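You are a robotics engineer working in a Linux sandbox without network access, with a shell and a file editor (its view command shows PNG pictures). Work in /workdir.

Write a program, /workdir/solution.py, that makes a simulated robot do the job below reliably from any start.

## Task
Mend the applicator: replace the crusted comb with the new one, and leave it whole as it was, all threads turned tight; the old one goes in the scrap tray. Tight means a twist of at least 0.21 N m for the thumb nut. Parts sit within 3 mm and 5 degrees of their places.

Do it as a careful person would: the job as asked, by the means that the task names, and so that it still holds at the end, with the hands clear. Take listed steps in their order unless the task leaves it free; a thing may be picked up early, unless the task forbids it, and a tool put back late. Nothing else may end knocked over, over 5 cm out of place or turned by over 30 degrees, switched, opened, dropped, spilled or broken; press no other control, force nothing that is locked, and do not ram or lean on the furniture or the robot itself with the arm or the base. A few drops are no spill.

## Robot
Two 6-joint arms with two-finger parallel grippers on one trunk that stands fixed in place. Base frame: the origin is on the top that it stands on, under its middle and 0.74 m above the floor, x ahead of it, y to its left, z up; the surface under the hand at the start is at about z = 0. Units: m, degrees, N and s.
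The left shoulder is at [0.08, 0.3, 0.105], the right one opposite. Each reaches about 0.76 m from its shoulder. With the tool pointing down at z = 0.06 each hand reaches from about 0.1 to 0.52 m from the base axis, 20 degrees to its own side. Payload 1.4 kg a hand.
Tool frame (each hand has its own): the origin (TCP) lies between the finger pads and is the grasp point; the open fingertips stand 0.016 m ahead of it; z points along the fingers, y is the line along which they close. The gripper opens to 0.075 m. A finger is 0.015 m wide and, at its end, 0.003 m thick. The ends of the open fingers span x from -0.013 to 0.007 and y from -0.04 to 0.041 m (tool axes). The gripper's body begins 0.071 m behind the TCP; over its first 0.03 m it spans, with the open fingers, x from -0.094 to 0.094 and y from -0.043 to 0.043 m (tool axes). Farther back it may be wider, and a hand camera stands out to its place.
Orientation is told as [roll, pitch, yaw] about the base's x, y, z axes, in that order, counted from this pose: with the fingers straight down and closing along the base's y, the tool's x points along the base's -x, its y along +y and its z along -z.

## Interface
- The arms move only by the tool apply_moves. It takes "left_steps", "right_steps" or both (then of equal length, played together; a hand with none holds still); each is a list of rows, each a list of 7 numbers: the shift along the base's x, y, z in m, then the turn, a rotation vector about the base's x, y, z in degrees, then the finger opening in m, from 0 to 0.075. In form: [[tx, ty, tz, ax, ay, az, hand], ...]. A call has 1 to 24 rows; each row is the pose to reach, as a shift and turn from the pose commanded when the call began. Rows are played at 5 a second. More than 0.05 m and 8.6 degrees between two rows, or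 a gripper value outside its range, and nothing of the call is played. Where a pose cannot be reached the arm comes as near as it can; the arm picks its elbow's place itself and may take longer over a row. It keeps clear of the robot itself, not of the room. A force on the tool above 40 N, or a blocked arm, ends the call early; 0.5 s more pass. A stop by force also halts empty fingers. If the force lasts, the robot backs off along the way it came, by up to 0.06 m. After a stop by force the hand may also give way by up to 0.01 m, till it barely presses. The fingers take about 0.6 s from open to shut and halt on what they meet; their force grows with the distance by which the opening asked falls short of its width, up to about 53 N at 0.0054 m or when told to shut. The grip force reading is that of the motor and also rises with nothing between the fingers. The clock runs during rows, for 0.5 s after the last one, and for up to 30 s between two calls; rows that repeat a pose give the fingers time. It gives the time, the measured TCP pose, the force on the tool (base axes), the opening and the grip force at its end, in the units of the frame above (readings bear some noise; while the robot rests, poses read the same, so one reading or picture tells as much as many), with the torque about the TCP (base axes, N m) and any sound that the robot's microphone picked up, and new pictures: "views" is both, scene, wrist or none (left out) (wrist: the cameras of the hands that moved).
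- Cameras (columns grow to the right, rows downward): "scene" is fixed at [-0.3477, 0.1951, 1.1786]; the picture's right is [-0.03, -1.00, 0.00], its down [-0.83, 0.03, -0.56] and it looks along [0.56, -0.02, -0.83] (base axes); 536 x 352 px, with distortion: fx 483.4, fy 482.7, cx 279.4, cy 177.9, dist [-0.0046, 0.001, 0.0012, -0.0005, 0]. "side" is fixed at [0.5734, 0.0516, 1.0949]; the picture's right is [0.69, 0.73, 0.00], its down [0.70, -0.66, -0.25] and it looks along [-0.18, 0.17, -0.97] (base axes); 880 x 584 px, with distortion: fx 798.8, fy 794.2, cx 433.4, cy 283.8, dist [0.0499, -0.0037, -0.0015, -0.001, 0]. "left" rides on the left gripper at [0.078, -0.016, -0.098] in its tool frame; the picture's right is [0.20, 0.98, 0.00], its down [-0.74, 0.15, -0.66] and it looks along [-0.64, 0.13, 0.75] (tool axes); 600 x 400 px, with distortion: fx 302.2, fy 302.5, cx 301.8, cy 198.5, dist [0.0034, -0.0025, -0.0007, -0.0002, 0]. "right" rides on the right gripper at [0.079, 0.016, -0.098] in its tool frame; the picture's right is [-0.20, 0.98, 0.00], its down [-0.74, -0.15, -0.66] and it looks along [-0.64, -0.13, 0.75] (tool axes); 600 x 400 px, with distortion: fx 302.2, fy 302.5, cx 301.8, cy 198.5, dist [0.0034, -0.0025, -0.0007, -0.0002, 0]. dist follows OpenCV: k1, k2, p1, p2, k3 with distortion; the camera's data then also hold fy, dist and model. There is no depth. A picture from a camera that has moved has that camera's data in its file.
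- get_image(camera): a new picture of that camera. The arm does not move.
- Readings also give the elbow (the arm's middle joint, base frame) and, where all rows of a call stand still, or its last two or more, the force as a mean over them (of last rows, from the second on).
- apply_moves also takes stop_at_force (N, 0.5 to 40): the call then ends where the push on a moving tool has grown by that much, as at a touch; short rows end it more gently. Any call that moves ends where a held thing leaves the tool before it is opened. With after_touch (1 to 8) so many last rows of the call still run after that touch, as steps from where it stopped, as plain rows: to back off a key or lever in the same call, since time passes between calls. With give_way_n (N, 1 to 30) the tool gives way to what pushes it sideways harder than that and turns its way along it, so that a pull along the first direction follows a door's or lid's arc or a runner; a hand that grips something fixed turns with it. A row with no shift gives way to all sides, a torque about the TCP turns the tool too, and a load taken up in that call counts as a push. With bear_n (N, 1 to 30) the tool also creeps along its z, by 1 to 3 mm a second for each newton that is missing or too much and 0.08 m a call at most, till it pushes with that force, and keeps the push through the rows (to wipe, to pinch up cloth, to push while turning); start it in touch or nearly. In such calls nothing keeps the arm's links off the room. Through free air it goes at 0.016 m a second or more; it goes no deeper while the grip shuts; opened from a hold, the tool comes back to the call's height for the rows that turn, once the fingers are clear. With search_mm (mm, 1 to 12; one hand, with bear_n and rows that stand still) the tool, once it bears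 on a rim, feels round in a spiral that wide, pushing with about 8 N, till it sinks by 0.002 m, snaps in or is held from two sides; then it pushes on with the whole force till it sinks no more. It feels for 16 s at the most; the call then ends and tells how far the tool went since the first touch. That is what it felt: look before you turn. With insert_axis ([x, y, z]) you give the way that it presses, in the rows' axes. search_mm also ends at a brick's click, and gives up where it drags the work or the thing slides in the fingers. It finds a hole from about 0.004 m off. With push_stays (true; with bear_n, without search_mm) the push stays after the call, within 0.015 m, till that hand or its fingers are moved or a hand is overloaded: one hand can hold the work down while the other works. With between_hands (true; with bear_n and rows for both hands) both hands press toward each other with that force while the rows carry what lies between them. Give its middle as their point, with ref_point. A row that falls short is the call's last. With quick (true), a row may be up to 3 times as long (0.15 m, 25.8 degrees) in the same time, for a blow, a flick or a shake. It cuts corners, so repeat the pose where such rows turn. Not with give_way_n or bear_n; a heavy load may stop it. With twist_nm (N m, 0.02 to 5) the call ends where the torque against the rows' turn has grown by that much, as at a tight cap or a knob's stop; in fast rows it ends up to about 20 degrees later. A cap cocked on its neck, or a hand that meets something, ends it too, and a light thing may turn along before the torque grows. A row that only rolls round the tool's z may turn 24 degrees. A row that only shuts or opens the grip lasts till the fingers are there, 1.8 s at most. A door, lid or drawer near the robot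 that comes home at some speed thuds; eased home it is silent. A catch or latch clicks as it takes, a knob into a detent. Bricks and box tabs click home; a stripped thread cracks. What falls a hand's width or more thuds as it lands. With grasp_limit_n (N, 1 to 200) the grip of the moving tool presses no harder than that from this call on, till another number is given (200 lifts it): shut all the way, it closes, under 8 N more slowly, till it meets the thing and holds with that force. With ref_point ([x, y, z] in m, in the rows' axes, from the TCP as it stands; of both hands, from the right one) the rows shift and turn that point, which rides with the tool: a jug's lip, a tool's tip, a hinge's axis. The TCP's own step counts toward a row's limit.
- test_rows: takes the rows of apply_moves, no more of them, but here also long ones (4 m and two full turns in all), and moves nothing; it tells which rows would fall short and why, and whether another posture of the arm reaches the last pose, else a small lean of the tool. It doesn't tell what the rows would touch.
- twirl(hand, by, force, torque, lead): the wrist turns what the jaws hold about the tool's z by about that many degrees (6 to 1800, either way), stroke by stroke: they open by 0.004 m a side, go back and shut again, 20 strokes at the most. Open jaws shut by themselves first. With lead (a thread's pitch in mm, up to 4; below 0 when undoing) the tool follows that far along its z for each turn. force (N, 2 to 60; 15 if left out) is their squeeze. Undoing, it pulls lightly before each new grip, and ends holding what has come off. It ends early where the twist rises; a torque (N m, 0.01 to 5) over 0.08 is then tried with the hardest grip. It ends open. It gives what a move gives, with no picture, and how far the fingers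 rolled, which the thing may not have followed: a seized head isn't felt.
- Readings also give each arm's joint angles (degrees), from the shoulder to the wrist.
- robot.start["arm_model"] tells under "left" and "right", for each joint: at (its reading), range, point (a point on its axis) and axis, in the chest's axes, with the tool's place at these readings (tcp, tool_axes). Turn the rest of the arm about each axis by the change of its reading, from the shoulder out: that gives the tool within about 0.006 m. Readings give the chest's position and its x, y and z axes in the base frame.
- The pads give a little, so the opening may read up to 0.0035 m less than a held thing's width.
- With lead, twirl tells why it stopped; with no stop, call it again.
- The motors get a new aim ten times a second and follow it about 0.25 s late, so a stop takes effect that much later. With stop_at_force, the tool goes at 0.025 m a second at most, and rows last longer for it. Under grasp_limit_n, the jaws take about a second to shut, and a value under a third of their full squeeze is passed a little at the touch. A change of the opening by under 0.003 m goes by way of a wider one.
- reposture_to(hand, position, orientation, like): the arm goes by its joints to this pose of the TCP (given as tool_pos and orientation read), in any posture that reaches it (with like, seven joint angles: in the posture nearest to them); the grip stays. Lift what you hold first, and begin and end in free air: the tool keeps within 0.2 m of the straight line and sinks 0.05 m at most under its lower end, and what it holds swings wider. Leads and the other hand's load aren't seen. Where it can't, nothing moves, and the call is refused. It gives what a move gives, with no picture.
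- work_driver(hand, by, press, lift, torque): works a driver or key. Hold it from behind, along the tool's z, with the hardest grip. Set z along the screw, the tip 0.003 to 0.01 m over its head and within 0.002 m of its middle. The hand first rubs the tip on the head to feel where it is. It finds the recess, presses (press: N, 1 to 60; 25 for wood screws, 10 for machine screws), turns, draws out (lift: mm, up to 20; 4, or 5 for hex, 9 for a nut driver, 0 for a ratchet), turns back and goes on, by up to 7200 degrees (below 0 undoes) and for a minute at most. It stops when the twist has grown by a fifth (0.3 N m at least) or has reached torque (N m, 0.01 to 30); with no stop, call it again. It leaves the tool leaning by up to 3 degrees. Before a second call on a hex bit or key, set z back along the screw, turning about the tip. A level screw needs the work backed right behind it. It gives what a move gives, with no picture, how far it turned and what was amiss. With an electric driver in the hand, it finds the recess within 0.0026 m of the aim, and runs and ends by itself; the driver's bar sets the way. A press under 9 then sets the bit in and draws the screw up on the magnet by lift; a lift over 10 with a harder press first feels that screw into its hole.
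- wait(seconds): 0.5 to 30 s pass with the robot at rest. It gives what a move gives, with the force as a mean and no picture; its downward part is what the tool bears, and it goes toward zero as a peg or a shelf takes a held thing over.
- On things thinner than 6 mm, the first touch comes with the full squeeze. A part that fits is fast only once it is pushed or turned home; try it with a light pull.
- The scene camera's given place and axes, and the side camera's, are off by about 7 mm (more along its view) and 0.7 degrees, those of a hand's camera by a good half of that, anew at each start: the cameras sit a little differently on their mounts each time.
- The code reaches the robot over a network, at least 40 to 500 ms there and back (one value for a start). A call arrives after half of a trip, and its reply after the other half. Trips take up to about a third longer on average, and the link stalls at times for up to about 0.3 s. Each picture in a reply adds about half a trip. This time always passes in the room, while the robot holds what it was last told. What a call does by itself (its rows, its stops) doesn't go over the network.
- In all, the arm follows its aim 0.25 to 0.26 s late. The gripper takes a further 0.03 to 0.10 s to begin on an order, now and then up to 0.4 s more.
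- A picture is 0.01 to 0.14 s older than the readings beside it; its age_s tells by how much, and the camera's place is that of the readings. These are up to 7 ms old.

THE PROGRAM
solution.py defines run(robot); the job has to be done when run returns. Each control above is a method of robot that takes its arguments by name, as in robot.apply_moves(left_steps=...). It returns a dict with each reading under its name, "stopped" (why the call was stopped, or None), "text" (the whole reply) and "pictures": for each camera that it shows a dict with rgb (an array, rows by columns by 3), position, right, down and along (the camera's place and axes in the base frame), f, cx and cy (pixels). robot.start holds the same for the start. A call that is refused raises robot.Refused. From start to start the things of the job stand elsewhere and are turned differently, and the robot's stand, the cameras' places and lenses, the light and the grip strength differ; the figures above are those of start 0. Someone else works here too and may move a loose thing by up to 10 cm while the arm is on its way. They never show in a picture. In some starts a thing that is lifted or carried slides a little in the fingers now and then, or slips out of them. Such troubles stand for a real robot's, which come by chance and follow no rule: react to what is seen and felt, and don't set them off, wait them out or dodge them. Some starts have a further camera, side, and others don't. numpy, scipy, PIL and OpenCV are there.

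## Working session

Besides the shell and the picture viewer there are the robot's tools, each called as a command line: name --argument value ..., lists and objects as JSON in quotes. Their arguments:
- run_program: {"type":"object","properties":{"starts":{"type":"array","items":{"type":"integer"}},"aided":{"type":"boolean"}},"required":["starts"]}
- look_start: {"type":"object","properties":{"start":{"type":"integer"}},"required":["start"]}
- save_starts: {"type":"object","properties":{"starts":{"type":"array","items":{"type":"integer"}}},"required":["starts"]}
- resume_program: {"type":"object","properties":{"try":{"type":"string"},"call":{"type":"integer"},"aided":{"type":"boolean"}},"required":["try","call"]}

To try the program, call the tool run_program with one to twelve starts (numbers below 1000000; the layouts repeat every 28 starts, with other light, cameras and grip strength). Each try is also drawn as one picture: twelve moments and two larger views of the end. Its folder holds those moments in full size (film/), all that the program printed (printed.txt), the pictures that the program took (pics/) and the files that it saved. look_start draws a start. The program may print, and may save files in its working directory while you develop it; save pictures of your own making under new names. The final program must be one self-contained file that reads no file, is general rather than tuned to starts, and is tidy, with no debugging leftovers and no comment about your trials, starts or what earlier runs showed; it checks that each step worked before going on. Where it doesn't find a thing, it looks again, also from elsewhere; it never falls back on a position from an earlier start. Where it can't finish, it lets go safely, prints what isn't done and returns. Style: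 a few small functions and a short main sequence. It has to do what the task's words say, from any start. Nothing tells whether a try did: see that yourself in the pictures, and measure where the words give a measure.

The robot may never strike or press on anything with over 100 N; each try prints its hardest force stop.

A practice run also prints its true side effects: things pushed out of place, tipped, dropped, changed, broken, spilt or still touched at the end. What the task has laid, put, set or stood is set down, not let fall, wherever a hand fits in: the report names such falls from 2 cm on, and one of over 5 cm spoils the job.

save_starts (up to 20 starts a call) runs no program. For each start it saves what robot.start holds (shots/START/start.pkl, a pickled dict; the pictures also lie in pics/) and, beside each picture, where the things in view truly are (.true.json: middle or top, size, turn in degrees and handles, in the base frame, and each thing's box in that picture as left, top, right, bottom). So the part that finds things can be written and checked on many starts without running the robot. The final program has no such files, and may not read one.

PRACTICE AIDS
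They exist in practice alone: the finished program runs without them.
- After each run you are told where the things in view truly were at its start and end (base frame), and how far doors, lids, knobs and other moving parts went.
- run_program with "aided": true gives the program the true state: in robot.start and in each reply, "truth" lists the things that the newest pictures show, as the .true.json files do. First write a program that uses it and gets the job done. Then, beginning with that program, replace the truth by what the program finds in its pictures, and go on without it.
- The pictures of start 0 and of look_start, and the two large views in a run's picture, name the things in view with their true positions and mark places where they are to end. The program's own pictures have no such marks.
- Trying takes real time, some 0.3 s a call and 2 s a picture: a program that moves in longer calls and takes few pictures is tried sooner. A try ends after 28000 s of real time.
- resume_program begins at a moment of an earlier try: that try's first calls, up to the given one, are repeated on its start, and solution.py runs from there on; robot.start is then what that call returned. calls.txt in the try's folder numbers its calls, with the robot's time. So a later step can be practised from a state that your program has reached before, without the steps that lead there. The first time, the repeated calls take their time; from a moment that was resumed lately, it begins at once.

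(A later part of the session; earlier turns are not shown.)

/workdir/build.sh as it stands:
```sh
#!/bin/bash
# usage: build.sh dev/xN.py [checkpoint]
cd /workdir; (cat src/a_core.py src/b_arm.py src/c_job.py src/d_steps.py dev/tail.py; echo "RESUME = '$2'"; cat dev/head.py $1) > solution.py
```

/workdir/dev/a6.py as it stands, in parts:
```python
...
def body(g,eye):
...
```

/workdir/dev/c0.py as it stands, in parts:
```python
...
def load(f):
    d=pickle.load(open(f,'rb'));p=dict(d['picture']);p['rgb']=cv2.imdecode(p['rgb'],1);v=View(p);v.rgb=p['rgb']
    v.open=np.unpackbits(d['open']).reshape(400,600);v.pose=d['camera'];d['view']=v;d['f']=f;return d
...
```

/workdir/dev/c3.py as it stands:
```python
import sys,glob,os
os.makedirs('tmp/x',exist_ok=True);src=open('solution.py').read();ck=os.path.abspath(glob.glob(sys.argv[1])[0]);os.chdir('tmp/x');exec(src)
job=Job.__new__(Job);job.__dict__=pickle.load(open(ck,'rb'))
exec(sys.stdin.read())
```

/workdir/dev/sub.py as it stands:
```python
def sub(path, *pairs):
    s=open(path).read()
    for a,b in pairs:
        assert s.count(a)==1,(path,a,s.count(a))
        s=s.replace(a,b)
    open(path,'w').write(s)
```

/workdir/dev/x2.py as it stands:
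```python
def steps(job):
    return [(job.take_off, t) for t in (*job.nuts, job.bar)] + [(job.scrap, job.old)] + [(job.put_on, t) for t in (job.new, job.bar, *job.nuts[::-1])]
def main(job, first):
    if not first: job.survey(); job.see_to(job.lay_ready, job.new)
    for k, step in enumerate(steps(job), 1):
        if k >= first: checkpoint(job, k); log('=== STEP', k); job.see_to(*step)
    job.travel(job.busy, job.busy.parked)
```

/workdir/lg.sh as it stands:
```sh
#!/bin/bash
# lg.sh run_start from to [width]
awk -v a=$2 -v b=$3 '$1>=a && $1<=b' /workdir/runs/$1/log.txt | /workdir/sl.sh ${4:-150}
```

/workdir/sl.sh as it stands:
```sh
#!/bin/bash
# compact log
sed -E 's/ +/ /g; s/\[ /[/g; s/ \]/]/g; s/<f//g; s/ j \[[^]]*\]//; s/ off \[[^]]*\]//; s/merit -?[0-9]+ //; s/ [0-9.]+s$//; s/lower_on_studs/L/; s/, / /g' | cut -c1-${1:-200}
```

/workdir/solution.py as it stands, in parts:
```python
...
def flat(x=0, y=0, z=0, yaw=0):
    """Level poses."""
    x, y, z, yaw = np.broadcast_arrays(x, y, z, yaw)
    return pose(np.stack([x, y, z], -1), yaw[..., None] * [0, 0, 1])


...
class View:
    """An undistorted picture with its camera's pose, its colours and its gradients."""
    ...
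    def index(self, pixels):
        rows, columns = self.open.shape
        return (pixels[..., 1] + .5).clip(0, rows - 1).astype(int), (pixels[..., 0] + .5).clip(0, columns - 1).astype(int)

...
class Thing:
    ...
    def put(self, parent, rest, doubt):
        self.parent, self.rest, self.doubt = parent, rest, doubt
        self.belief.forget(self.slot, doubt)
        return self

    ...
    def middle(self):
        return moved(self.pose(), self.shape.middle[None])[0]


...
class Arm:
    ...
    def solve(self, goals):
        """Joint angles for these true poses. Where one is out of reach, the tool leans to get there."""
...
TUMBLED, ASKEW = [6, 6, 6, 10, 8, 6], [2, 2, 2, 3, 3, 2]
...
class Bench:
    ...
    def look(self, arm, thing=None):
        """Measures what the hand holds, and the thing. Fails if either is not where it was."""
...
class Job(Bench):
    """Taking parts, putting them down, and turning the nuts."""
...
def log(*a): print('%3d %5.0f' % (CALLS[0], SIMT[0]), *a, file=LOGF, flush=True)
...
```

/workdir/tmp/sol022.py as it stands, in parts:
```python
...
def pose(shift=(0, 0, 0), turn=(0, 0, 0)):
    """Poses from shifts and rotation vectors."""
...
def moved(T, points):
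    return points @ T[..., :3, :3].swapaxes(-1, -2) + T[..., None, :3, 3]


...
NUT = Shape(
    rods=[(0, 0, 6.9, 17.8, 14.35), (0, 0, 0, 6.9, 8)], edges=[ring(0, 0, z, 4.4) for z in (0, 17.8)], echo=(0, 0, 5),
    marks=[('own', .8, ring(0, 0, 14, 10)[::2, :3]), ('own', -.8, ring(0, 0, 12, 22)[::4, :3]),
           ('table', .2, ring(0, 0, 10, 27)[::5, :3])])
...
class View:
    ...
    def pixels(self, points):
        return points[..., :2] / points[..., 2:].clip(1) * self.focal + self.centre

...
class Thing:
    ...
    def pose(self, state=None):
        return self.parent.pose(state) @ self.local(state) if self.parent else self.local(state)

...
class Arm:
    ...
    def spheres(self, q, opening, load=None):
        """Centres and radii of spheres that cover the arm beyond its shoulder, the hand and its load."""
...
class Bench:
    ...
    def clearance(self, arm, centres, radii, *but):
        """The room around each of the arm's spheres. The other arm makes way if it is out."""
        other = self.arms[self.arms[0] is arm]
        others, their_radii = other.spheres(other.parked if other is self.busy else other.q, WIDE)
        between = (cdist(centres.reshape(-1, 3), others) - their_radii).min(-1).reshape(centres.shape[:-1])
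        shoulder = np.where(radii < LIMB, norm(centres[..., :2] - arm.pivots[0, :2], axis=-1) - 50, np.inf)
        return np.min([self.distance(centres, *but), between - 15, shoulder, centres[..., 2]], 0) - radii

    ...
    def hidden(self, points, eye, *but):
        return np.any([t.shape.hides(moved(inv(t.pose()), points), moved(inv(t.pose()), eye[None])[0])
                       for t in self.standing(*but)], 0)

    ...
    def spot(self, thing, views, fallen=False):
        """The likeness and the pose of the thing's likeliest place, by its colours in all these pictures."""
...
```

```bash
cd /workdir; python dev/c3.py 'runs/023_start0/ck00*' <<'E'
import re,collections
out=pickle.load(open('/workdir/runs/023_start0/tests.pkl','rb'));arm=job.worker
print(arm.pivots,arm.low,arm.high)
for q,t in out:
    c,r=arm.spheres(np.linspace(arm.q,q,9),43);room=job.clearance(arm,c[:,r>8],r[r>8]).min(1)
    if 'body' in t and room.min()>15:
        T=arm.pose(q=q);print(T[:3,3].round(),'room %d'%room[-1],'q',q.round(),'cam',c[-1,7].round(),re.search(r'short by (.*?);',t+';')[1][:24])
E
```

```text
[[ 59.9 299.9  64.1]
 [ 79.9 299.7 105. ]
 [194.7 299.  342.7]
 [446.2 297.3 362. ]
 [484.6 297.  287.4]
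 [444.5 297.1 252.7]] [-145.  -85.   22.  -86.    5. -112.] [170. 115. 165.  86. 175. 112.]
[ 32. 445.  58.] room 26 q [-115.  -23.  138.   73.   64. -107.] cam [-81. 409. 115.] 0.031 m and 5.0 degrees
[ 95. 430.  57.] room 18 q [-84. -30. 141.  66.  96.  65.] cam [180. 398. 152.] 0.028 m and 13.0 degrees
[  53. -168.   33.] room 33 q [ 75.  36.  90.  45.  58. 107.] cam [  54. -186.  164.] 0.039 m and 6.0 degrees
[ 31. 418.  45.] room 44 q [-134.   -2.  136.   69.   76.   30.] cam [ 57. 428. 174.] 0.058 m and 211.0 degree
[143. 430.  74.] room 24 q [-100.  -19.  141.   69.   65.   64.] cam [167. 440. 203.] 0.025 m and 122.0 degree
[ 81. 188.  30.] room 28 q [ 59.  -1. 136.  66.  82.  20.] cam [ 46. 194. 157.] 0.007 m and 1.0 degrees
[125. 122.  36.] room 25 q [  99.  -25.  150.   52.  108. -102.] cam [170. 122. 160.] 0.005 m and 4.0 degrees
[ 22. 450.  36.] room 33 q [-91. -21. 142.  66. 116. 104.] cam [131. 493.  95.] 0.094 m and 237.0 degree
[ 59. 422.  30.] room 20 q [-118.  -18.  145.   61.   82.   47.] cam [117. 424. 148.] 0.053 m and 191.0 degree
[ 91. 435.  28.] room 16 q [-86. -29. 147.  61.  97.  84.] cam [184. 435. 122.] 0.076 m and 245.0 degree
[133. 150.  22.] room 37 q [ 77. -22. 145.  56.  88. -95.] cam [212. 176. 124.] 0.006 m and 3.0 degrees
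[142. 175.  11.] room 29 q [ 70. -21. 148.  52.  88. -68.] cam [192. 242. 114.] 0.005 m and 2.0 degrees
[ 63. 174.  63.] room 48 q [ 67.  14. 123.  80.  78.  15.] cam [ 55. 159. 193.] 0.018 m and 4.0 degrees
[195. 249.  56.] room 17 q [ 71.  -7. 144.  67. 119. -49.] cam [181. 258. 187.] 0.005 m and 4.0 degrees
[  12. -157.   26.] room 22 q [81. 51. 65. 70. 60. 78.] cam [  -1. -173.  156.] 0.054 m and 6.0 degrees
[157. 267.  54.] room 29 q [-15. -12. 139.  72.  78.  31.] cam [148. 233. 181.] 0.006 m and 2.0 degrees
[140. 417.  35.] room 38 q [-90.  -2. 138.  63.  72.  41.] cam [168. 412. 163.] 0.005 m and 3.0 degrees
[142. 371.  43.] room 23 q [-55.   4. 132.  72.  84.  12.] cam [150. 347. 173.] 0.003 m and 1.0 degrees
[158. 360.  64.] room 21 q [ 18.  -6. 141.  74. 113. -35.] cam [143. 354. 195.] 0.01 m and 2.0 degrees
[ 81. 418.  64.] room 46 q [-107.   -2.  131.   75.   77.   25.] cam [107. 415. 193.] 0.031 m and 18.0 degrees
[ 78. 156.  66.] room 16 q [ 51. -27. 142.  69.  78.  75.] cam [ 36. 120. 185.] 0.017 m and 4.0 degrees
[ 61. 400.  27.] room 22 q [-102.   10.  133.   70.   84.    9.] cam [ 79. 399. 158.] 0.051 m and 22.0 degrees
[ 50. 151.  23.] room 31 q [ 63.  -2. 139.  59.  74.  45.] cam [ 16. 144. 150.] 0.02 m and 3.0 degrees
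[205. 159.  32.] room 32 q [ 83. -16. 152.  44. 123. -89.] cam [211. 176. 162.] 0.009 m and 7.0 degrees
[133. 404.  13.] room 20 q [-79.   5. 137.  61.  79.  26.] cam [156. 383. 141.] 0.013 m and 6.0 degrees
[101. 427.  54.] room 53 q [-89.   8. 126.  75.  81.  17.] cam [122. 416. 184.] 0.016 m and 7.0 degrees
[ 88. 426.  90.] room 27 q [-119.  -14.  135.   78.   70.   45.] cam [112. 437. 219.] 0.028 m and 139.0 degree
[126. 391.  67.] room 29 q [-85. -16. 137.  73.  79.  37.] cam [163. 364. 190.] 0.016 m and 10.0 degrees
[ 71. 142.  28.] room 20 q [ 76. -25. 145.  61.  95. 104.] cam [  1.  86. 125.] 0.016 m and 3.0 degrees
[  74. -158.   37.] room 18 q [85. 45. 61. 73. 95. 85.] cam [ -12. -175.  135.] 0.022 m and 1.0 degrees
[131. 170.  29.] room 31 q [ 80. -12. 140.  58.  96. -45.] cam [154. 229. 145.] 0.003 m and 1.0 degrees
[ 28. 464.  27.] room 27 q [-61.   1. 141.  57. 118. -52.] cam [ 22. 448. 158.] 0.008 m and 1.0 degrees
[ 83. 407.  50.] room 15 q [-35.   2. 138.  72. 109. -28.] cam [ 84. 391. 181.] 0.037 m and 6.0 degrees
[110. 412.  35.] room 21 q [-83.  -6. 137.  64.  83.  23.] cam [139. 374. 158.] 0.022 m and 9.0 degrees
[  86. -159.   22.] room 25 q [  79.   52.   55.   82.   54. -104.] cam [ 212. -144.   59.] 0.023 m and 6.0 degrees
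[ -0. 195.  16.] room 24 q [ 94. -16. 147.  57.  82.  44.] cam [-49. 227. 134.] 0.071 m and 7.0 degrees
```

```bash
cd /workdir; cat dev/drops.py; for f in runs/01[1-9]_*/log.txt runs/021*/log.txt; do grep -H -A0 "FAILED.*\(left the tool\|not in the hand\)" $f | head -1| cut -c1-130; done; grep -h "FIND_AGAIN" runs/021_start{1,8,12}/log.txt | grep bar | sed 's/array//g; s/np.float64//g' | cut -c1-170
```

```text
import sys,re,glob,numpy as np
for f in sorted(glob.glob(f'runs/{sys.argv[1]}_start*/log.txt'),key=lambda s:int(re.search(r'start(\d+)',s)[1])):
    print(f.split('/')[1],end='');n=0
    for l in open(f):
        if 'INJECTED' in l or re.search(r' [lr] .*held thing left',l): print('\n  drop',l.split()[0],l.split()[4:6] if 'INJ' in l else 'real',end=':');n=0
        if 'FIND_AGAIN' in l:
            name,m,_,tilt,d,tr=eval(l[l.index('FIND_AGAIN')+11:],{'array':np.array,'np':np});n+=1
            if n>int(sys.argv[2]): continue
            if not tr: print(f' [{l.split()[0]} none]',end='');continue
            c,t=min(tr,key=lambda u:np.linalg.norm(1000*np.array(u[0])-m));c=1000*np.array(c)
            print(f' [{l.split()[0]} {c[0]:.0f},{c[1]:.0f},{c[2]:.0f} t{t}/{tilt:.0f} e{np.linalg.norm(c-m):.0f}]',end='')
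    print()
runs/017_start7/log.txt: 45   117 !! FAILED set_down stopped in row 7 (left hand): the held thing left the tool; the commanded pos
runs/018_start14/log.txt:420   868 !! FAILED screw_down stopped in row 12 (left hand): the held thing left the tool; the commanded
runs/018_start5/log.txt:236   392 !! FAILED lower_on_studs stopped in row 13 (left hand): the held thing left the tool; the comman
runs/018_start6/log.txt:258   480 !! FAILED screw_down stopped in row 10 (left hand): the held thing left the tool; the commanded 
runs/018_start7/log.txt:364   726 !! FAILED screw_down stopped in row 12 (left hand): the held thing left the tool; the commanded 
runs/021_start12/log.txt:139   280 !! FAILED set_down stopped in row 8 (left hand): the held thing left the tool; the commanded po
runs/021_start3/log.txt:152   427 !! FAILED set_down stopped in row 7 (left hand): the held thing left the tool; the commanded pos
428  1981    FIND_AGAIN ('clamp bar', ([709.1, 565.8,  40.3]), 'tilt', (20.0), 2, [([0.403, 0.163, 0.066], 0)])
494  2169    FIND_AGAIN ('clamp bar', ([376.1, 193.2,  15.7]), 'tilt', (45.0), 2, [([0.403, 0.163, 0.066], 0)])
518  2237    FIND_AGAIN ('clamp bar', ([690. , 638.7,  36. ]), 'tilt', (17.0), 2, [([0.403, 0.163, 0.066], 0)])
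554  2335    FIND_AGAIN ('clamp bar', ([336.3, 204.8,  20.6]), 'tilt', (34.0), 2, [([0.403, 0.163, 0.066], 0)])
579  2396    FIND_AGAIN ('clamp bar', ([622.7, 458.7,  47.7]), 'tilt', (26.0), 2, [([0.403, 0.163, 0.066], 0)])
637  2561    FIND_AGAIN ('clamp bar', ([ 381.6, -210.9,   39.4]), 'tilt', (25.0), 2, [([0.403, 0.163, 0.066], 0)])
694  2724    FIND_AGAIN ('clamp bar', ([314.7, 204.6,  35.6]), 'tilt', (30.0), 2, [([0.403, 0.163, 0.066], 0)])
749  2876    FIND_AGAIN ('clamp bar', ([ 511.5, -211. ,   79.2]), 'tilt', (18.0), 2, [([0.403, 0.163, 0.066], 0)])
886  3237    FIND_AGAIN ('clamp bar', ([294.9, 203.6,  13. ]), 'tilt', (29.0), 2, [([0.403, 0.163, 0.066], 0)])
1001  3549    FIND_AGAIN ('clamp bar', ([  2.5, 246.6,  91. ]), 'tilt', (58.0), 2, [([0.403, 0.163, 0.066], 0)])
140   269    FIND_AGAIN ('clamp bar', ([238. , 235.3,  41.4]), 'tilt', (22.0), 2, [([0.353, 0.344, 0.013], 90)])
147   280    FIND_AGAIN ('clamp bar', ([242.7, 217.4,  24.5]), 'tilt', (18.0), 2, [([0.353, 0.344, 0.013], 90)])
184   353    FIND_AGAIN ('clamp bar', ([229.1, 250. ,  49.9]), 'tilt', (23.0), 2, [([0.353, 0.344, 0.013], 90)])
193   368    FIND_AGAIN ('clamp bar', ([238.7, 229.9,  19.3]), 'tilt', (15.0), 2, [([0.353, 0.344, 0.013], 90)])
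225   417    FIND_AGAIN ('clamp bar', ([239.3, 222.1,  20.5]), 'tilt', (21.0), 2, [([0.353, 0.344, 0.013], 90)])
232   424    FIND_AGAIN ('clamp bar', ([239.1, 236.6,  23.4]), 'tilt', (8.0), 2, [([0.353, 0.344, 0.013], 90)])
249   445    FIND_AGAIN ('clamp bar', ([239. , 228.4,  19. ]), 'tilt', (5.0), 2, [([0.353, 0.344, 0.013], 90)])
256   454    FIND_AGAIN ('clamp bar', ([240.4, 219.8,  20.3]), 'tilt', (13.0), 2, [([0.353, 0.344, 0.013], 90)])
263   462    FIND_AGAIN ('clamp bar', ([241.6, 204.7,  34.9]), 'tilt', (21.0), 2, [([0.353, 0.344, 0.013], 90)])
270   476    FIND_AGAIN ('clamp bar', ([329.6, 343.8,   5.9]), 'tilt', (0.0), 0.2, [([0.353, 0.344, 0.013], 90)])
156   316    FIND_AGAIN ('clamp bar', ([ 715.3, -358.5,   40.7]), 'tilt', (20.0), 2, [([0.273, 0.139, 0.078], 14)])
183   388    FIND_AGAIN ('clamp bar', ([274.3, 133.6,  78. ]), 'tilt', (14.0), 2, [([0.273, 0.139, 0.078], 14)])
```

```bash
cd /workdir; ./lg.sh 021_start1 403 428 190 | grep -v fingers
```

```text
403 1925 fit second nut 1 n 65 share 0.68 change [0.1 0.2 1. 0.4 1.8 0.1] local [-4.7 -0.3 19. 2.4 -18.4 -14.7]
403 1925 TRUTH second nut [70. 0.7 72.] -0.0 0 mine [92.1 -68.5 -7.] -7.6
403 1925 > set_down
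404 1928 l travel<set_down 4 at [287.9 136.7 18.] err [33. -27.2 -45.8 -3.8 -0.4 -2.] F [20.7 -1.2 -22.2] Mz -0.18 w 28.5 57.0 {'stops so far': 1}
405 1928 fit second nut 1 n 68 share 0.69 change [1. -0. 3.8 0.7 0.6 0.2] local [-3.6 -0.4 22.8 3. -17.7 -14.6]
405 1928 TRUTH second nut [70. 0.7 72.] 14.0 0 mine [93.5 -68.9 -5.] 13.0
405 1928 SHARE_OF ('table' 17 np.float64(0.65))
406 1931 l slide<set_down 7 at [286.2 136.4 15.8] err [32.2 -26. -3. -3.2 -5.2 -2.5] F [15.8 -7.5 -2.4] Mz -0.05 w 28.6 57.4 {'stops so far': 1}
407 1932 l grip<release<set_down 1 at [274.6 141.5 20.3] err [20.6 -21. 1.4 -4.1 -4.4 -1.5] F [2.8 -2.9 1.8] Mz -0.09 w 43.9 1.7 {'stops so far': 1}
408 1934 l slide<rise<release 4 at [274.4 142.1 61.8] err [-0.2 0.5 -3.5 0.3 0.4 0.4] F [-0.8 2.1 -1.3] Mz 0.01 w 43.8 0.0 {'stops so far': 1}
409 1934 fit second nut 1 n 101 share 0.63 change [0.7 -1.6 5. -0.4 0.2 0.3] local [291.2 139.5 -0. -0. -0. -117.7]
409 1934 SHARE_OF ('brass' 19 np.float64(1.0))
409 1934 SHARE ('second nut' np.float64(0.75))
409 1934 TRUTH second nut [70. 0.7 72.] 10.0 0 mine [91.9 -69.3 -0.2] 15.0
409 1934 > take_off second nut
409 1934 === STEP 3
409 1934 > take_off clamp bar
409 1934 > plan clamp bar
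409 1934 > reach_for clamp bar
410 1940 l travel<reach_for 10 at [406. 159.1 128.9] err [2.2 -0.3 -0.7 0. -0.3 0.1] F [-3.9 2.6 -2.8] Mz 0.02 w 34.7 0.2 {'stops so far': 1}
411 1940 fit applicator 4 n 343 share 0.14 change [-0.6 -16.6 -4.2 1. 0.2 0.2] local [401. 162.4 -0. -0.1 0.1 -132.6]
411 1940 TRUTH clamp bar [0. 0. 60.] -0.0 0 mine [0. 0. 60.] 0.0
411 1940 !! FAILED reach_for the clamp bar is not where it was
411 1940 !! FAILED take_off the clamp bar is not where it was
411 1940 > free_hand
412 1942 l slide<riseree_hand 1 at [407.9 158.9 133.6] err [2. -0.1 -1.4 0.1 0.2 0.1] F [5.8 -5.3 4.1] Mz 0.06 w 34.7 0.2 {'stops so far': 1}
412 1942 > find_again clamp bar
412 1942 > find clamp bar
412 1942 > recognise clamp bar
413 1946 l travel<recognise 12 at [352.9 181.3 130.5] err [0.2 0. -4.1 0.4 0.4 -0.2] F [-2.4 1.2 -2.9] Mz -0.07 w 74.7 0.0 {'stops so far': 1}
414 1946 SPOT ('clamp bar' 1 np.float32(0.75) array([334.7 160.6 0.2 10.3 5.1 -126.3]))
415 1948 l travel<recognise 2 at [334.9 160.4 107.2] err [0.3 -0.2 2.6 -0.5 -0.4 0.] F [1.3 -0.5 1.6] Mz 0.05 w 74.7 0.1 {'stops so far': 1}
416 1948 fit applicator 3 n 730 share 0.15 change [17.5 -8.4 5.7 0.5 3.9 0.2] local [402.3 160.8 -0. -0.1 0.1 -132.8]
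417 1955 l travel<recognise 23 at [295.6 184.1 132.2] err [2. -0.1 -2.8 0.5 -0.3 -0.2] F [2.0 -0.4 1.6] Mz -0.05 w 74.7 0.0 {'stops so far': 1}
418 1955 fit applicator 3 n 229 share 0.26 change [-2.7 4.4 -1.4 -0.4 0.1 0.5] local [403.5 160.5 -0. -0.1 0.1 -132.8]
418 1955 SPOT ('clamp bar' 2 np.float32(0.74) array([351.1 195.1 14.5 -25.2 -13.9 -135.1]))
419 1965 l travel<surveys<<genexpr> 24 at [240.5 447. 227.2] err [4.2 -1.3 -1.9 -0.4 0.2 0.1] F [0.9 -0.8 0.5] Mz -0.02 w 74.7 0.0 {'stops so far': 1}
422 1965 SPOT ('clamp bar' 1 np.float32(0.67) array([309.  249.8 -0.9 23.3 10.3 -105.5]))
422 1965 SPOT ('clamp bar' 1 np.float32(0.7) array([627.6 510.7 13.5 -11.8 -0.9 -140.2]))
422 1965 SPOT ('clamp bar' 1 np.float32(0.73) array([438.2 198.6 68.5 -7.7 -5.4 -135.1]))
422 1965 > recognise clamp bar
423 1972 l travel<recognise 10 at [380.8 214.6 173.7] err [-0.4 0.7 -0.5 -0. -0.2 -0.3] F [1.3 0.8 3.2] Mz -0.08 w 74.7 0.0 {'stops so far': 1}
424 1972 SPOT ('clamp bar' 1 np.float32(0.76) array([685.8 464.  -0.  -6.9 25.1 35.1]))
425 1976 l travel<recognise 11 at [589.5 438.5 104.] err [-0.9 -0.7 -0. -0. -0.2 -0.3] F [-7.6 -1.3 -2.5] Mz -0.06 w 74.7 0.0 {'stops so far': 1}
426 1976 fit applicator 3 n 0 merit -inf share 0.00 change [0. 0. 0. 0. 0. 0.] local [404.4 160.2 -0. -0.1 0.1 -132.6]
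427 1981 l travel<recognise 13 at [498.5 414.7 72.6] err [0.8 0. -2. 0.2 -0.3 -0.2] F [-6.9 -2.1 -2.7] Mz -0.02 w 74.7 0.1 {'stops so far': 1}
428 1981 fit applicator 3 n 0 merit -inf share 0.00 change [0. 0. 0. 0. 0. 0.] local [404.4 160.2 -0. -0.1 0.1 -132.6]
428 1981 SPOT ('clamp bar' 2 np.float32(0.41) array([713.9 560.5 15.6 -2.  4.6 44.7]))
428 1981 FIND_AGAIN ('clamp bar' array([709.1 565.8 40.3]) 'tilt' np.float64(20.0) 2 [([0.403 0.163 0.066] 0)])
428 1981 > take_off clamp bar
428 1981 > plan clamp bar
428 1981 !! FAILED take_off no hand can get at the clamp bar
428 1981 > free_hand
```

```bash
cd /workdir; ls runs/021_start8/pics | sed -n '60,68p'; ls runs/021_start8/pics | wc -l; ls runs/021_start8/*.pkl; f=$(ls runs/021_start8/pics/*.json | sed -n 30p); cat $f | tr -d ' \n' | cut -c1-600; echo; grep -c get_image runs/021_start8/calls.txt; python dev/drops.py 021 2; df -h /workdir | tail -1
```

```text
1018_left.png
1020_left.json
1020_left.png
1022_left.json
1022_left.png
1024_left.json
1024_left.png
1026_left.json
1026_left.png
1224
runs/021_start8/ck01_call010.pkl
runs/021_start8/ck02_call060.pkl
runs/021_start8/ck03_call111.pkl
runs/021_start8/ck04_call270.pkl
{"position":[0.2877,0.3145,0.2654],"right":[0.1787,0.9838,-0.0138],"down":[0.7048,-0.1182,0.6996],"along":[0.6866,-0.1347,-0.7145],"f":302.2,"cx":301.8,"cy":198.5,"fy":302.5,"dist":[0.0034,-0.0025,-0.0007,-0.0002,0],"model":"radial","age_s":0.116}

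608
021_start1
  drop 54 ['first', 'nut']: [92 354,113,81 t0/42 e527] [108 354,113,81 t0/70 e48]
021_start3
  drop 56 ['first', 'nut']: [70 403,53,9 t180/179 e2] [82 403,53,9 t180/179 e1]
  drop 152 real: [161 249,207,9 t180/179 e5] [184 253,168,9 t0/0 e4]
  drop 227 ['second', 'nut']: [237 253,168,9 t0/116 e106] [294 346,651,15 t90/90 e10]
  drop 365 ['crusted', 'comb']: [375 282,160,45 t19/18 e3]
  drop 435 ['clamp', 'bar']: [444 154,55,6 t0/0 e3]
  drop 483 ['second', 'nut']: [500 419,368,9 t0/0 e5]
  drop 620 ['first', 'nut']: [629 368,208,15 t90/94 e3] [640 368,208,15 t90/88 e5]
021_start4
  drop 105 ['second', 'nut']: [116 243,-14,9 t180/179 e2] [151 185,-15,9 t0/0 e2]
  drop 164 ['clamp', 'bar']: [174 374,376,6 t0/0 e5]
  drop 244 ['clamp', 'bar']: [252 251,252,6 t0/0 e3]
  drop 294 ['second', 'nut']: [333 -21,-219,9 t0/10 e11] [341 -21,-219,9 t0/3 e8]
021_start8
  drop 122 ['clamp', 'bar']: [140 353,344,13 t90/22 e161] [147 353,344,13 t90/18 e168]
  drop 280 ['crusted', 'comb']: [422 427,303,14 t152/23 e176] [507 427,303,14 t152/43 e41]
021_start9
  drop 108 ['second', 'nut']: [117 208,177,9 t180/179 e4] [139 111,69,15 t90/89 e8]
  drop 201 ['clamp', 'bar']: [211 209,506,29 t19/19 e6]
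  drop 238 ['crusted', 'comb']: [250 297,409,24 t179/2 e20] [269 297,409,24 t179/1 e20]
021_start10
  drop 105 ['second', 'nut']: [127 258,-130,9 t180/177 e6] [160 190,-32,9 t0/0 e3]
  drop 180 ['clamp', 'bar']: [189 378,402,6 t0/0 e1]
  drop 201 ['crusted', 'comb']: [211 441,281,38 t8/7 e4]
021_start12
  drop 138 ['clamp', 'bar']:
  drop 139 real: [156 273,139,78 t14/20 e667] [183 273,139,78 t14/14 e6]
  drop 209 ['crusted', 'comb']: [230 407,171,8 t166/3 e10] [255 402,170,11 t179/1 e19]
021_start24 [20 79,109,11 t0/0 e11]
  drop 82 ['first', 'nut']: [91 236,156,12 t46/48 e11] [105 236,156,12 t46/48 e11]
  drop 225 ['second', 'nut']: [244 124,-60,9 t180/179 e12] [277 153,-19,9 t0/0 e13]
  drop 290 ['clamp', 'bar']: [298 181,-78,6 t0/0 e14]
  drop 311 ['crusted', 'comb']: [321 241,272,23 t10/10 e13]
  drop 519 ['first', 'nut']: [528 208,228,15 t90/90 e11] [538 208,228,15 t90/90 e11]
/dev/vda        252G   11G   71G  13% /
```

```bash
cd /workdir; cat > dev/f0.py <<'E'
# offline replay of the views used for finding: yields (job, thing, view, truths)
import sys,glob,os,re,json
os.makedirs('/workdir/tmp/x',exist_ok=True);src=open('/workdir/solution.py').read();os.chdir('/workdir/tmp/x');exec(src)
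def picture(d,n):
    f=glob.glob(f'{d}/pics/{n:03d}_*.json')[0];p=json.load(open(f));p['rgb']=cv2.imread(f[:-4]+'png')[...,::-1].copy();return p,f[:-5].split('_')[-1]
def load(d,n):
    ck=max((c for c in glob.glob(d+'/ck*.pkl') if int(re.search(r'call(\d+)',c)[1])<=n),default=None)
    if not ck:return None
    job=Job.__new__(Job);job.__dict__=pickle.load(open(ck,'rb'));job.body.colour=job.stand.colour='dark';return job
def rebuild(job,d,n,thing):
    p,cam=picture(d,n)
    if cam not in('left','right'):return View(p),cam
    arm=job.arms[cam=='right'];arm.read=View(p).pose@inv(arm.camera.rest);m=job.belief.mean.copy();job.belief.mean[:]=0;lo=arm.low;arm.low=lo-[0,0,18,0,0,0];arm.q=arm.solve(arm.read);arm.low=lo;job.belief.mean[:]=m;arm.width=75
    return job.look(arm,job.body),cam
def cases(pat,each=6):
  for d in sorted(glob.glob('/workdir/runs/'+pat)):
    L=open(d+'/log.txt').read().split('\n');pend=[];seen={}
    for l in L:
        if ' SPOT ' in l:pend.append(int(l.split()[0]))
        if 'FIND_AGAIN' in l:
            name,m,_,tilt,dd,tr=eval(l[l.index('FIND_AGAIN')+11:],{'array':np.array,'np':np});key=(name,str(tr));calls=[]
            for n in sorted(set(pend)):
                while glob.glob(f'{d}/pics/{n:03d}_s*.json'):calls.append(n);n-=1
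                calls.append(n)
            for n in calls:
                if not tr or seen.get(key,0)>=each or n<12:continue
                job=load(d,n)
                if job is None:continue
                thing=[t for t in job.things if t.name==name][0]
                ts=[(1000*np.array(c),t) for c,t in tr];ts=[u for u in ts if not any(o is not thing and o.shape is thing.shape and norm(o.middle()-u[0])<25 for o in job.things)]
                if not ts:continue
                seen[key]=seen.get(key,0)+1;thing.put(None,flat(-500,0,0),TUMBLED)
                view,cam=rebuild(job,d,n,thing);yield d.split('/')[-1],n,job,thing,view,cam,ts[0]
            pend=[]
E
cat > dev/f1.py <<'E'
exec(open('/workdir/dev/f0.py').read())
out=[]
for d,n,job,thing,view,cam,tr in cases(sys.argv[1],int(sys.argv[2])):
    job.views=[];job.frames={}
    for a in job.arms:a.reply=a.last=None
    out.append((d,n,job.__dict__,thing,view,cam,tr))
pickle.dump(out,open('/workdir/tmp/'+sys.argv[3],'wb'));print(len(out))
E
./build.sh dev/x2.py; time python dev/f1.py '021_*' 12 spots1.pkl
```

```text
Traceback (most recent call last):
  File "/workdir/dev/f1.py", line 3, in <module>
    for d,n,job,thing,view,cam,tr in cases(sys.argv[1],int(sys.argv[2])):
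                                     ~~~~~^^^^^^^^^^^^^^^^^^^^^^^^^^^^^^
  File "<string>", line 33, in cases
  File "<string>", line 14, in rebuild
  File "<string>", line 1198, in <lambda>
  File "<string>", line 1253, in _
  File "<string>", line 685, in look
  File "<string>", line 1198, in <lambda>
  File "<string>", line 1269, in _
  File "<string>", line 519, in view
  File "<string>", line 1195, in get_image
AttributeError: 'Spy' object has no attribute 'r'

real	0m7.741s
user	0m7.444s
sys	0m1.271s
```

```bash
cd /workdir; python - <<'E'
exec(open('dev/sub.py').read())
sub('dev/f0.py',("    return job.look(arm,job.body),cam","    arm.robot=types.SimpleNamespace(get_image=lambda camera:{'pictures':{camera:p}});v=job.look(arm,job.body);arm.robot=None;return v,cam"))
E
time python dev/f1.py '021_*' 12 spots1.pkl
cat > dev/f2.py <<'E'
exec(open('/workdir/dev/f0.py').read())
def data(name):
    for d,n,jd,thing,view,cam,tr in pickle.load(open('/workdir/tmp/'+name,'rb')):
        job=Job.__new__(Job);job.__dict__=jd;yield d,n,job,thing,view,cam,tr
def px(view,p):return view.pixels(moved(inv(view.pose),np.atleast_2d(p)))
def evaluate(name,only=''):
    import collections
    R=collections.defaultdict(lambda:([],[],[]));tiles=[]
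    for d,n,job,thing,view,cam,(c,tilt) in data(name):
        if only not in thing.name:continue
        l,T=job.spot(thing,[view],True);u=px(view,c)[0];vis=view.open[view.index(u)]>0 and not job.hidden(c[None],view.pose[:3,3],thing)[0]
        k=(thing.name[-4:],cam in('left','right'));dist=norm(c-view.pose[:3,3])
        ok=T is not None and norm(px(view,moved(T,thing.shape.middle[None]))[0]-u)*dist/view.focal[0]<(20 if thing.shape is NUT else 35)+dist/50
        R[k][0 if ok else 1 if vis else 2].append(int(100*l))
        if not ok and l>.45 or vis and not ok:
            im=view.picture['rgb'][...,::-1].copy()
            if T is not None:
                for w in px(view,moved(T,thing.shape.points[::3])):cv2.circle(im,tuple(w.astype(int).tolist()),1,(255,0,255),-1)
            cv2.circle(im,tuple(u.astype(int).tolist()),14,(0,255,255),2);im=cv2.resize(im,(330,220),interpolation=cv2.INTER_AREA);cv2.putText(im,f'{d[9:]} {n} {thing.name[-4:]} {l:.2f}',(3,14),0,.5,(0,255,255),1);tiles.append((-l,im))
    for k,v in sorted(R.items()):print(k,'\n  true',sorted(v[0]),'\n  missed',sorted(v[1]),'\n  absent',sorted(v[2]))
    tiles=[t[1] for t in sorted(tiles,key=lambda t:t[0])][:20];tiles+=[np.zeros((220,330,3),np.uint8)]*(-len(tiles)%4)
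    if tiles:cv2.imwrite('/workdir/tmp/false.png',np.vstack([np.hstack(tiles[i:i+4]) for i in range(0,len(tiles),4)]))
if sys.argv[1:]:evaluate(*sys.argv[1:])
E
time python dev/f2.py spots1.pkl
```

```text
Traceback (most recent call last):
  File "/workdir/dev/f1.py", line 3, in <module>
    for d,n,job,thing,view,cam,tr in cases(sys.argv[1],int(sys.argv[2])):
                                     ~~~~~^^^^^^^^^^^^^^^^^^^^^^^^^^^^^^
  File "<string>", line 33, in cases
  File "<string>", line 11, in rebuild
  File "<string>", line 5, in picture
IndexError: list index out of range

real	0m7.807s
user	0m7.819s
sys	0m1.206s
Traceback (most recent call last):
  File "/workdir/dev/f2.py", line 23, in <module>
    if sys.argv[1:]:evaluate(*sys.argv[1:])
                    ~~~~~~~~^^^^^^^^^^^^^^^
  File "/workdir/dev/f2.py", line 9, in evaluate
    for d,n,job,thing,view,cam,(c,tilt) in data(name):
                                           ~~~~^^^^^^
  File "/workdir/dev/f2.py", line 3, in data
    for d,n,jd,thing,view,cam,tr in pickle.load(open('/workdir/tmp/'+name,'rb')):
                                                ~~~~^^^^^^^^^^^^^^^^^^^^^^^^^^^
FileNotFoundError: [Errno 2] No such file or directory: '/workdir/tmp/spots1.pkl'

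real	0m0.371s
user	0m0.501s
sys	0m0.052s
```

View /workdir/tmp/false.png

```text
The path /workdir/tmp/false.png does not exist. Please provide a valid path.
```

```bash
cd /workdir; ls runs/021_start1/pics/*.json | sed -n '1,30p' | xargs -n1 basename | tr '\n' ' '; grep -a ' SPOT ' runs/021_start1/log.txt | awk '{print $1}' | uniq | head -20 | tr '\n' ' '
```

```text
000_left.json 000_right.json 000_scene.json 000_side.json 002_left.json 003_scene.json 004_side.json 007_left.json 009_left.json 012_left.json 015_left.json 018_left.json 021_left.json 070_left.json 075_left.json 077_left.json 078_scene.json 079_side.json 082_left.json 084_left.json 087_left.json 091_left.json 093_left.json 096_left.json 099_left.json 1001_left.json 1004_left.json 1006_left.json 1008_left.json 100_scene.json 4 6 8 10 58 62 64 68 71 75 79 81 86 88 92 100 102 108 113 118 
```

```bash
cd /workdir; grep get_image runs/021_start1/calls.txt | head -14 | awk '{print $1}' | tr '\n' ' '; python - <<'E'
exec(open('dev/sub.py').read())
sub('dev/f0.py',("def picture(d,n):\n    f=glob.glob(f'{d}/pics/{n:03d}_*.json')[0];","""import functools
@functools.cache
def files(d):
    fs=sorted((f for f in glob.glob(d+'/pics/*.json') if '/000_' not in f and 'true' not in f),key=lambda f:int(f.split('/')[-1].split('_')[0]))
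    return dict(zip([int(l.split()[0]) for l in open(d+'/calls.txt') if 'get_image' in l],fs))
def picture(d,n):
    f=files(d)[n];"""),("while glob.glob(f'{d}/pics/{n:03d}_s*.json'):","while '_s' in files(d)[n][-12:]:"))
E
time python dev/f1.py '021_*' 12 spots1.pkl && time python dev/f2.py spots1.pkl
```

```text
2 3 4 6 8 10 12 15 17 54 58 60 61 62 
Still running in the background as job /tmp/bash_jobs.1000/a816b77aa712 (pid 8275).
```

View /workdir/tmp/false.png

```text
The path /workdir/tmp/false.png does not exist. Please provide a valid path.
```

```bash
cat /tmp/bash_jobs.1000/a816b77aa712/stdout /tmp/bash_jobs.1000/a816b77aa712/stderr; top -bn1 | head -10 | tail -4; free -m | head -2; wc -l /workdir/tmp/x/log.txt; tail -3 /workdir/tmp/x/log.txt | cut -c1-250
```

```text
2 3 4 6 8 10 12 15 17 54 58 60 61 62   PID USER      PR  NI    VIRT    RES    SHR S  %CPU  %MEM     TIME+ COMMAND
   51 root      20   0       0      0      0 R 100.0   0.0   9:14.09 kswapd0
 8282 agent     20   0 4358420   3.7g   1548 D 200.0  94.6   6:40.46 python3.13
  439 root      20   0   44132  24752   2808 D 100.0   0.6   5:40.70 python3.13
               total        used        free      shared  buff/cache   available
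Mem:            3984        3899          84          13          50          84
335 /workdir/tmp/x/log.txt
  0     0    fit fingers 1 n 174 merit 91 share 0.82 change [-0.  0.  0.  0.  0. -0.] local [-0.6  2.7 -3.2 -0.4 -0.1  0.1] off [-0.  -0.2 -0.1 -2.9  1.2 -0.6] 0.1s
  0     0    fit applicator 4 n 226 merit 81 share 0.67 change [-4.8  4.8  2.3 -0.   0.3  0.3] local [ 369.8  128.5   -0.     0.     0.  -134.5] off [-0.  -0.1 -0.  -3.1  1.2  0.4] 1.4s
  0     0    fit fingers 1 n 174 merit 92 share 0.83 change [-0.  0.  0. -0.  0. -0.] local [-0.6  2.7 -3.2 -0.4 -0.1  0.1] off [-0.  -0.2 -0.1 -2.9  1.2 -0.5] 0.1s
```

```bash
kill -- -$(cat /tmp/bash_jobs.1000/a816b77aa712/pid); cd /workdir; python - <<'E'
exec(open('dev/sub.py').read())
sub('dev/f1.py',("out.append((d,n,job.__dict__,thing,view,cam,tr))","out.append(pickle.dumps((d,n,job.__dict__,thing,view,cam,tr)))"))
sub('dev/f2.py',("in pickle.load(open('/workdir/tmp/'+name,'rb')):","in map(pickle.loads,pickle.load(open('/workdir/tmp/'+name,'rb'))):"))
E
time python dev/f1.py '021_*' 12 spots1.pkl && time python dev/f2.py spots1.pkl
```

```text
320
(' bar', False) 
  true [71] 
  missed [70, 70, 70, 72, 73, 74, 84] 
  absent [71, 71, 79]
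(' bar', True) 
  true [61, 70, 72, 83, 92, 93, 93, 98, 98, 98, 100, 100, 100, 100] 
  missed [60, 74, 74, 80, 80, 81] 
  absent [43, 50, 51, 51, 52, 57, 60, 61, 61, 61, 62, 64, 69, 69, 72, 73, 82]
(' nut', False) 
  true [82, 84, 93, 99, 100, 100, 100, 100, 100, 100] 
  missed [63, 72, 73] 
  absent [60, 60, 64, 64, 67, 70]
(' nut', True) 
  true [61, 80, 83, 83, 86, 86, 86, 90, 90, 90, 91, 94, 95, 96, 96, 96, 96, 96, 97, 97, 97, 97, 98, 98, 98, 98, 99, 99, 100, 100, 100, 100, 100, 100, 100, 100, 100, 100, 100, 100, 100, 100, 100, 100, 100, 100, 100, 100, 100, 100, 100, 100, 100, 100, 100, 100, 100, 100, 100, 100, 100, 100, 100, 100, 100, 100, 100] 
  missed [50, 52, 73, 80, 80, 80] 
  absent [0, 0, 36, 40, 41, 49, 49, 50, 52, 54, 55, 55, 56, 57, 57, 59, 59, 60, 61, 63, 64, 65, 65, 68, 69, 71, 72, 72, 72, 73, 74, 75, 77, 79, 79, 80, 93]
('comb', False) 
  true [70, 76, 81, 81, 81, 81, 82, 82, 87, 88, 89, 92, 94] 
  missed [63, 70, 70, 71, 72, 72, 73, 75, 80, 80] 
  absent [60, 61, 62, 62, 64, 64, 65, 74]
('comb', True) 
  true [49, 54, 62, 63, 63, 66, 67, 67, 68, 69, 69, 70, 70, 71, 71, 74, 74, 74, 75, 75, 75, 75, 76, 76, 76, 77, 77, 78, 78, 78, 78, 78, 79, 79, 80, 80, 82, 82, 82, 82, 83, 83, 83, 83, 84, 85, 85, 86, 86, 86, 87, 87, 88, 89, 89, 89, 90, 90, 90, 90, 90, 90, 90, 91, 92, 92, 92, 93, 93, 94, 95, 97, 97, 97, 98, 98, 98] 
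  missed [48, 60, 61, 62, 63, 66, 67, 69, 70, 71, 72, 73, 75] 
  absent [31, 31, 44, 55, 56, 57, 58, 60, 61, 61, 62, 62, 63, 65, 68, 68, 68, 68, 69, 73, 75, 76]
real	3m3.737s
user	5m15.650s
sys	0m5.790s

real	2m5.169s
user	2m38.841s
sys	0m1.144s
```

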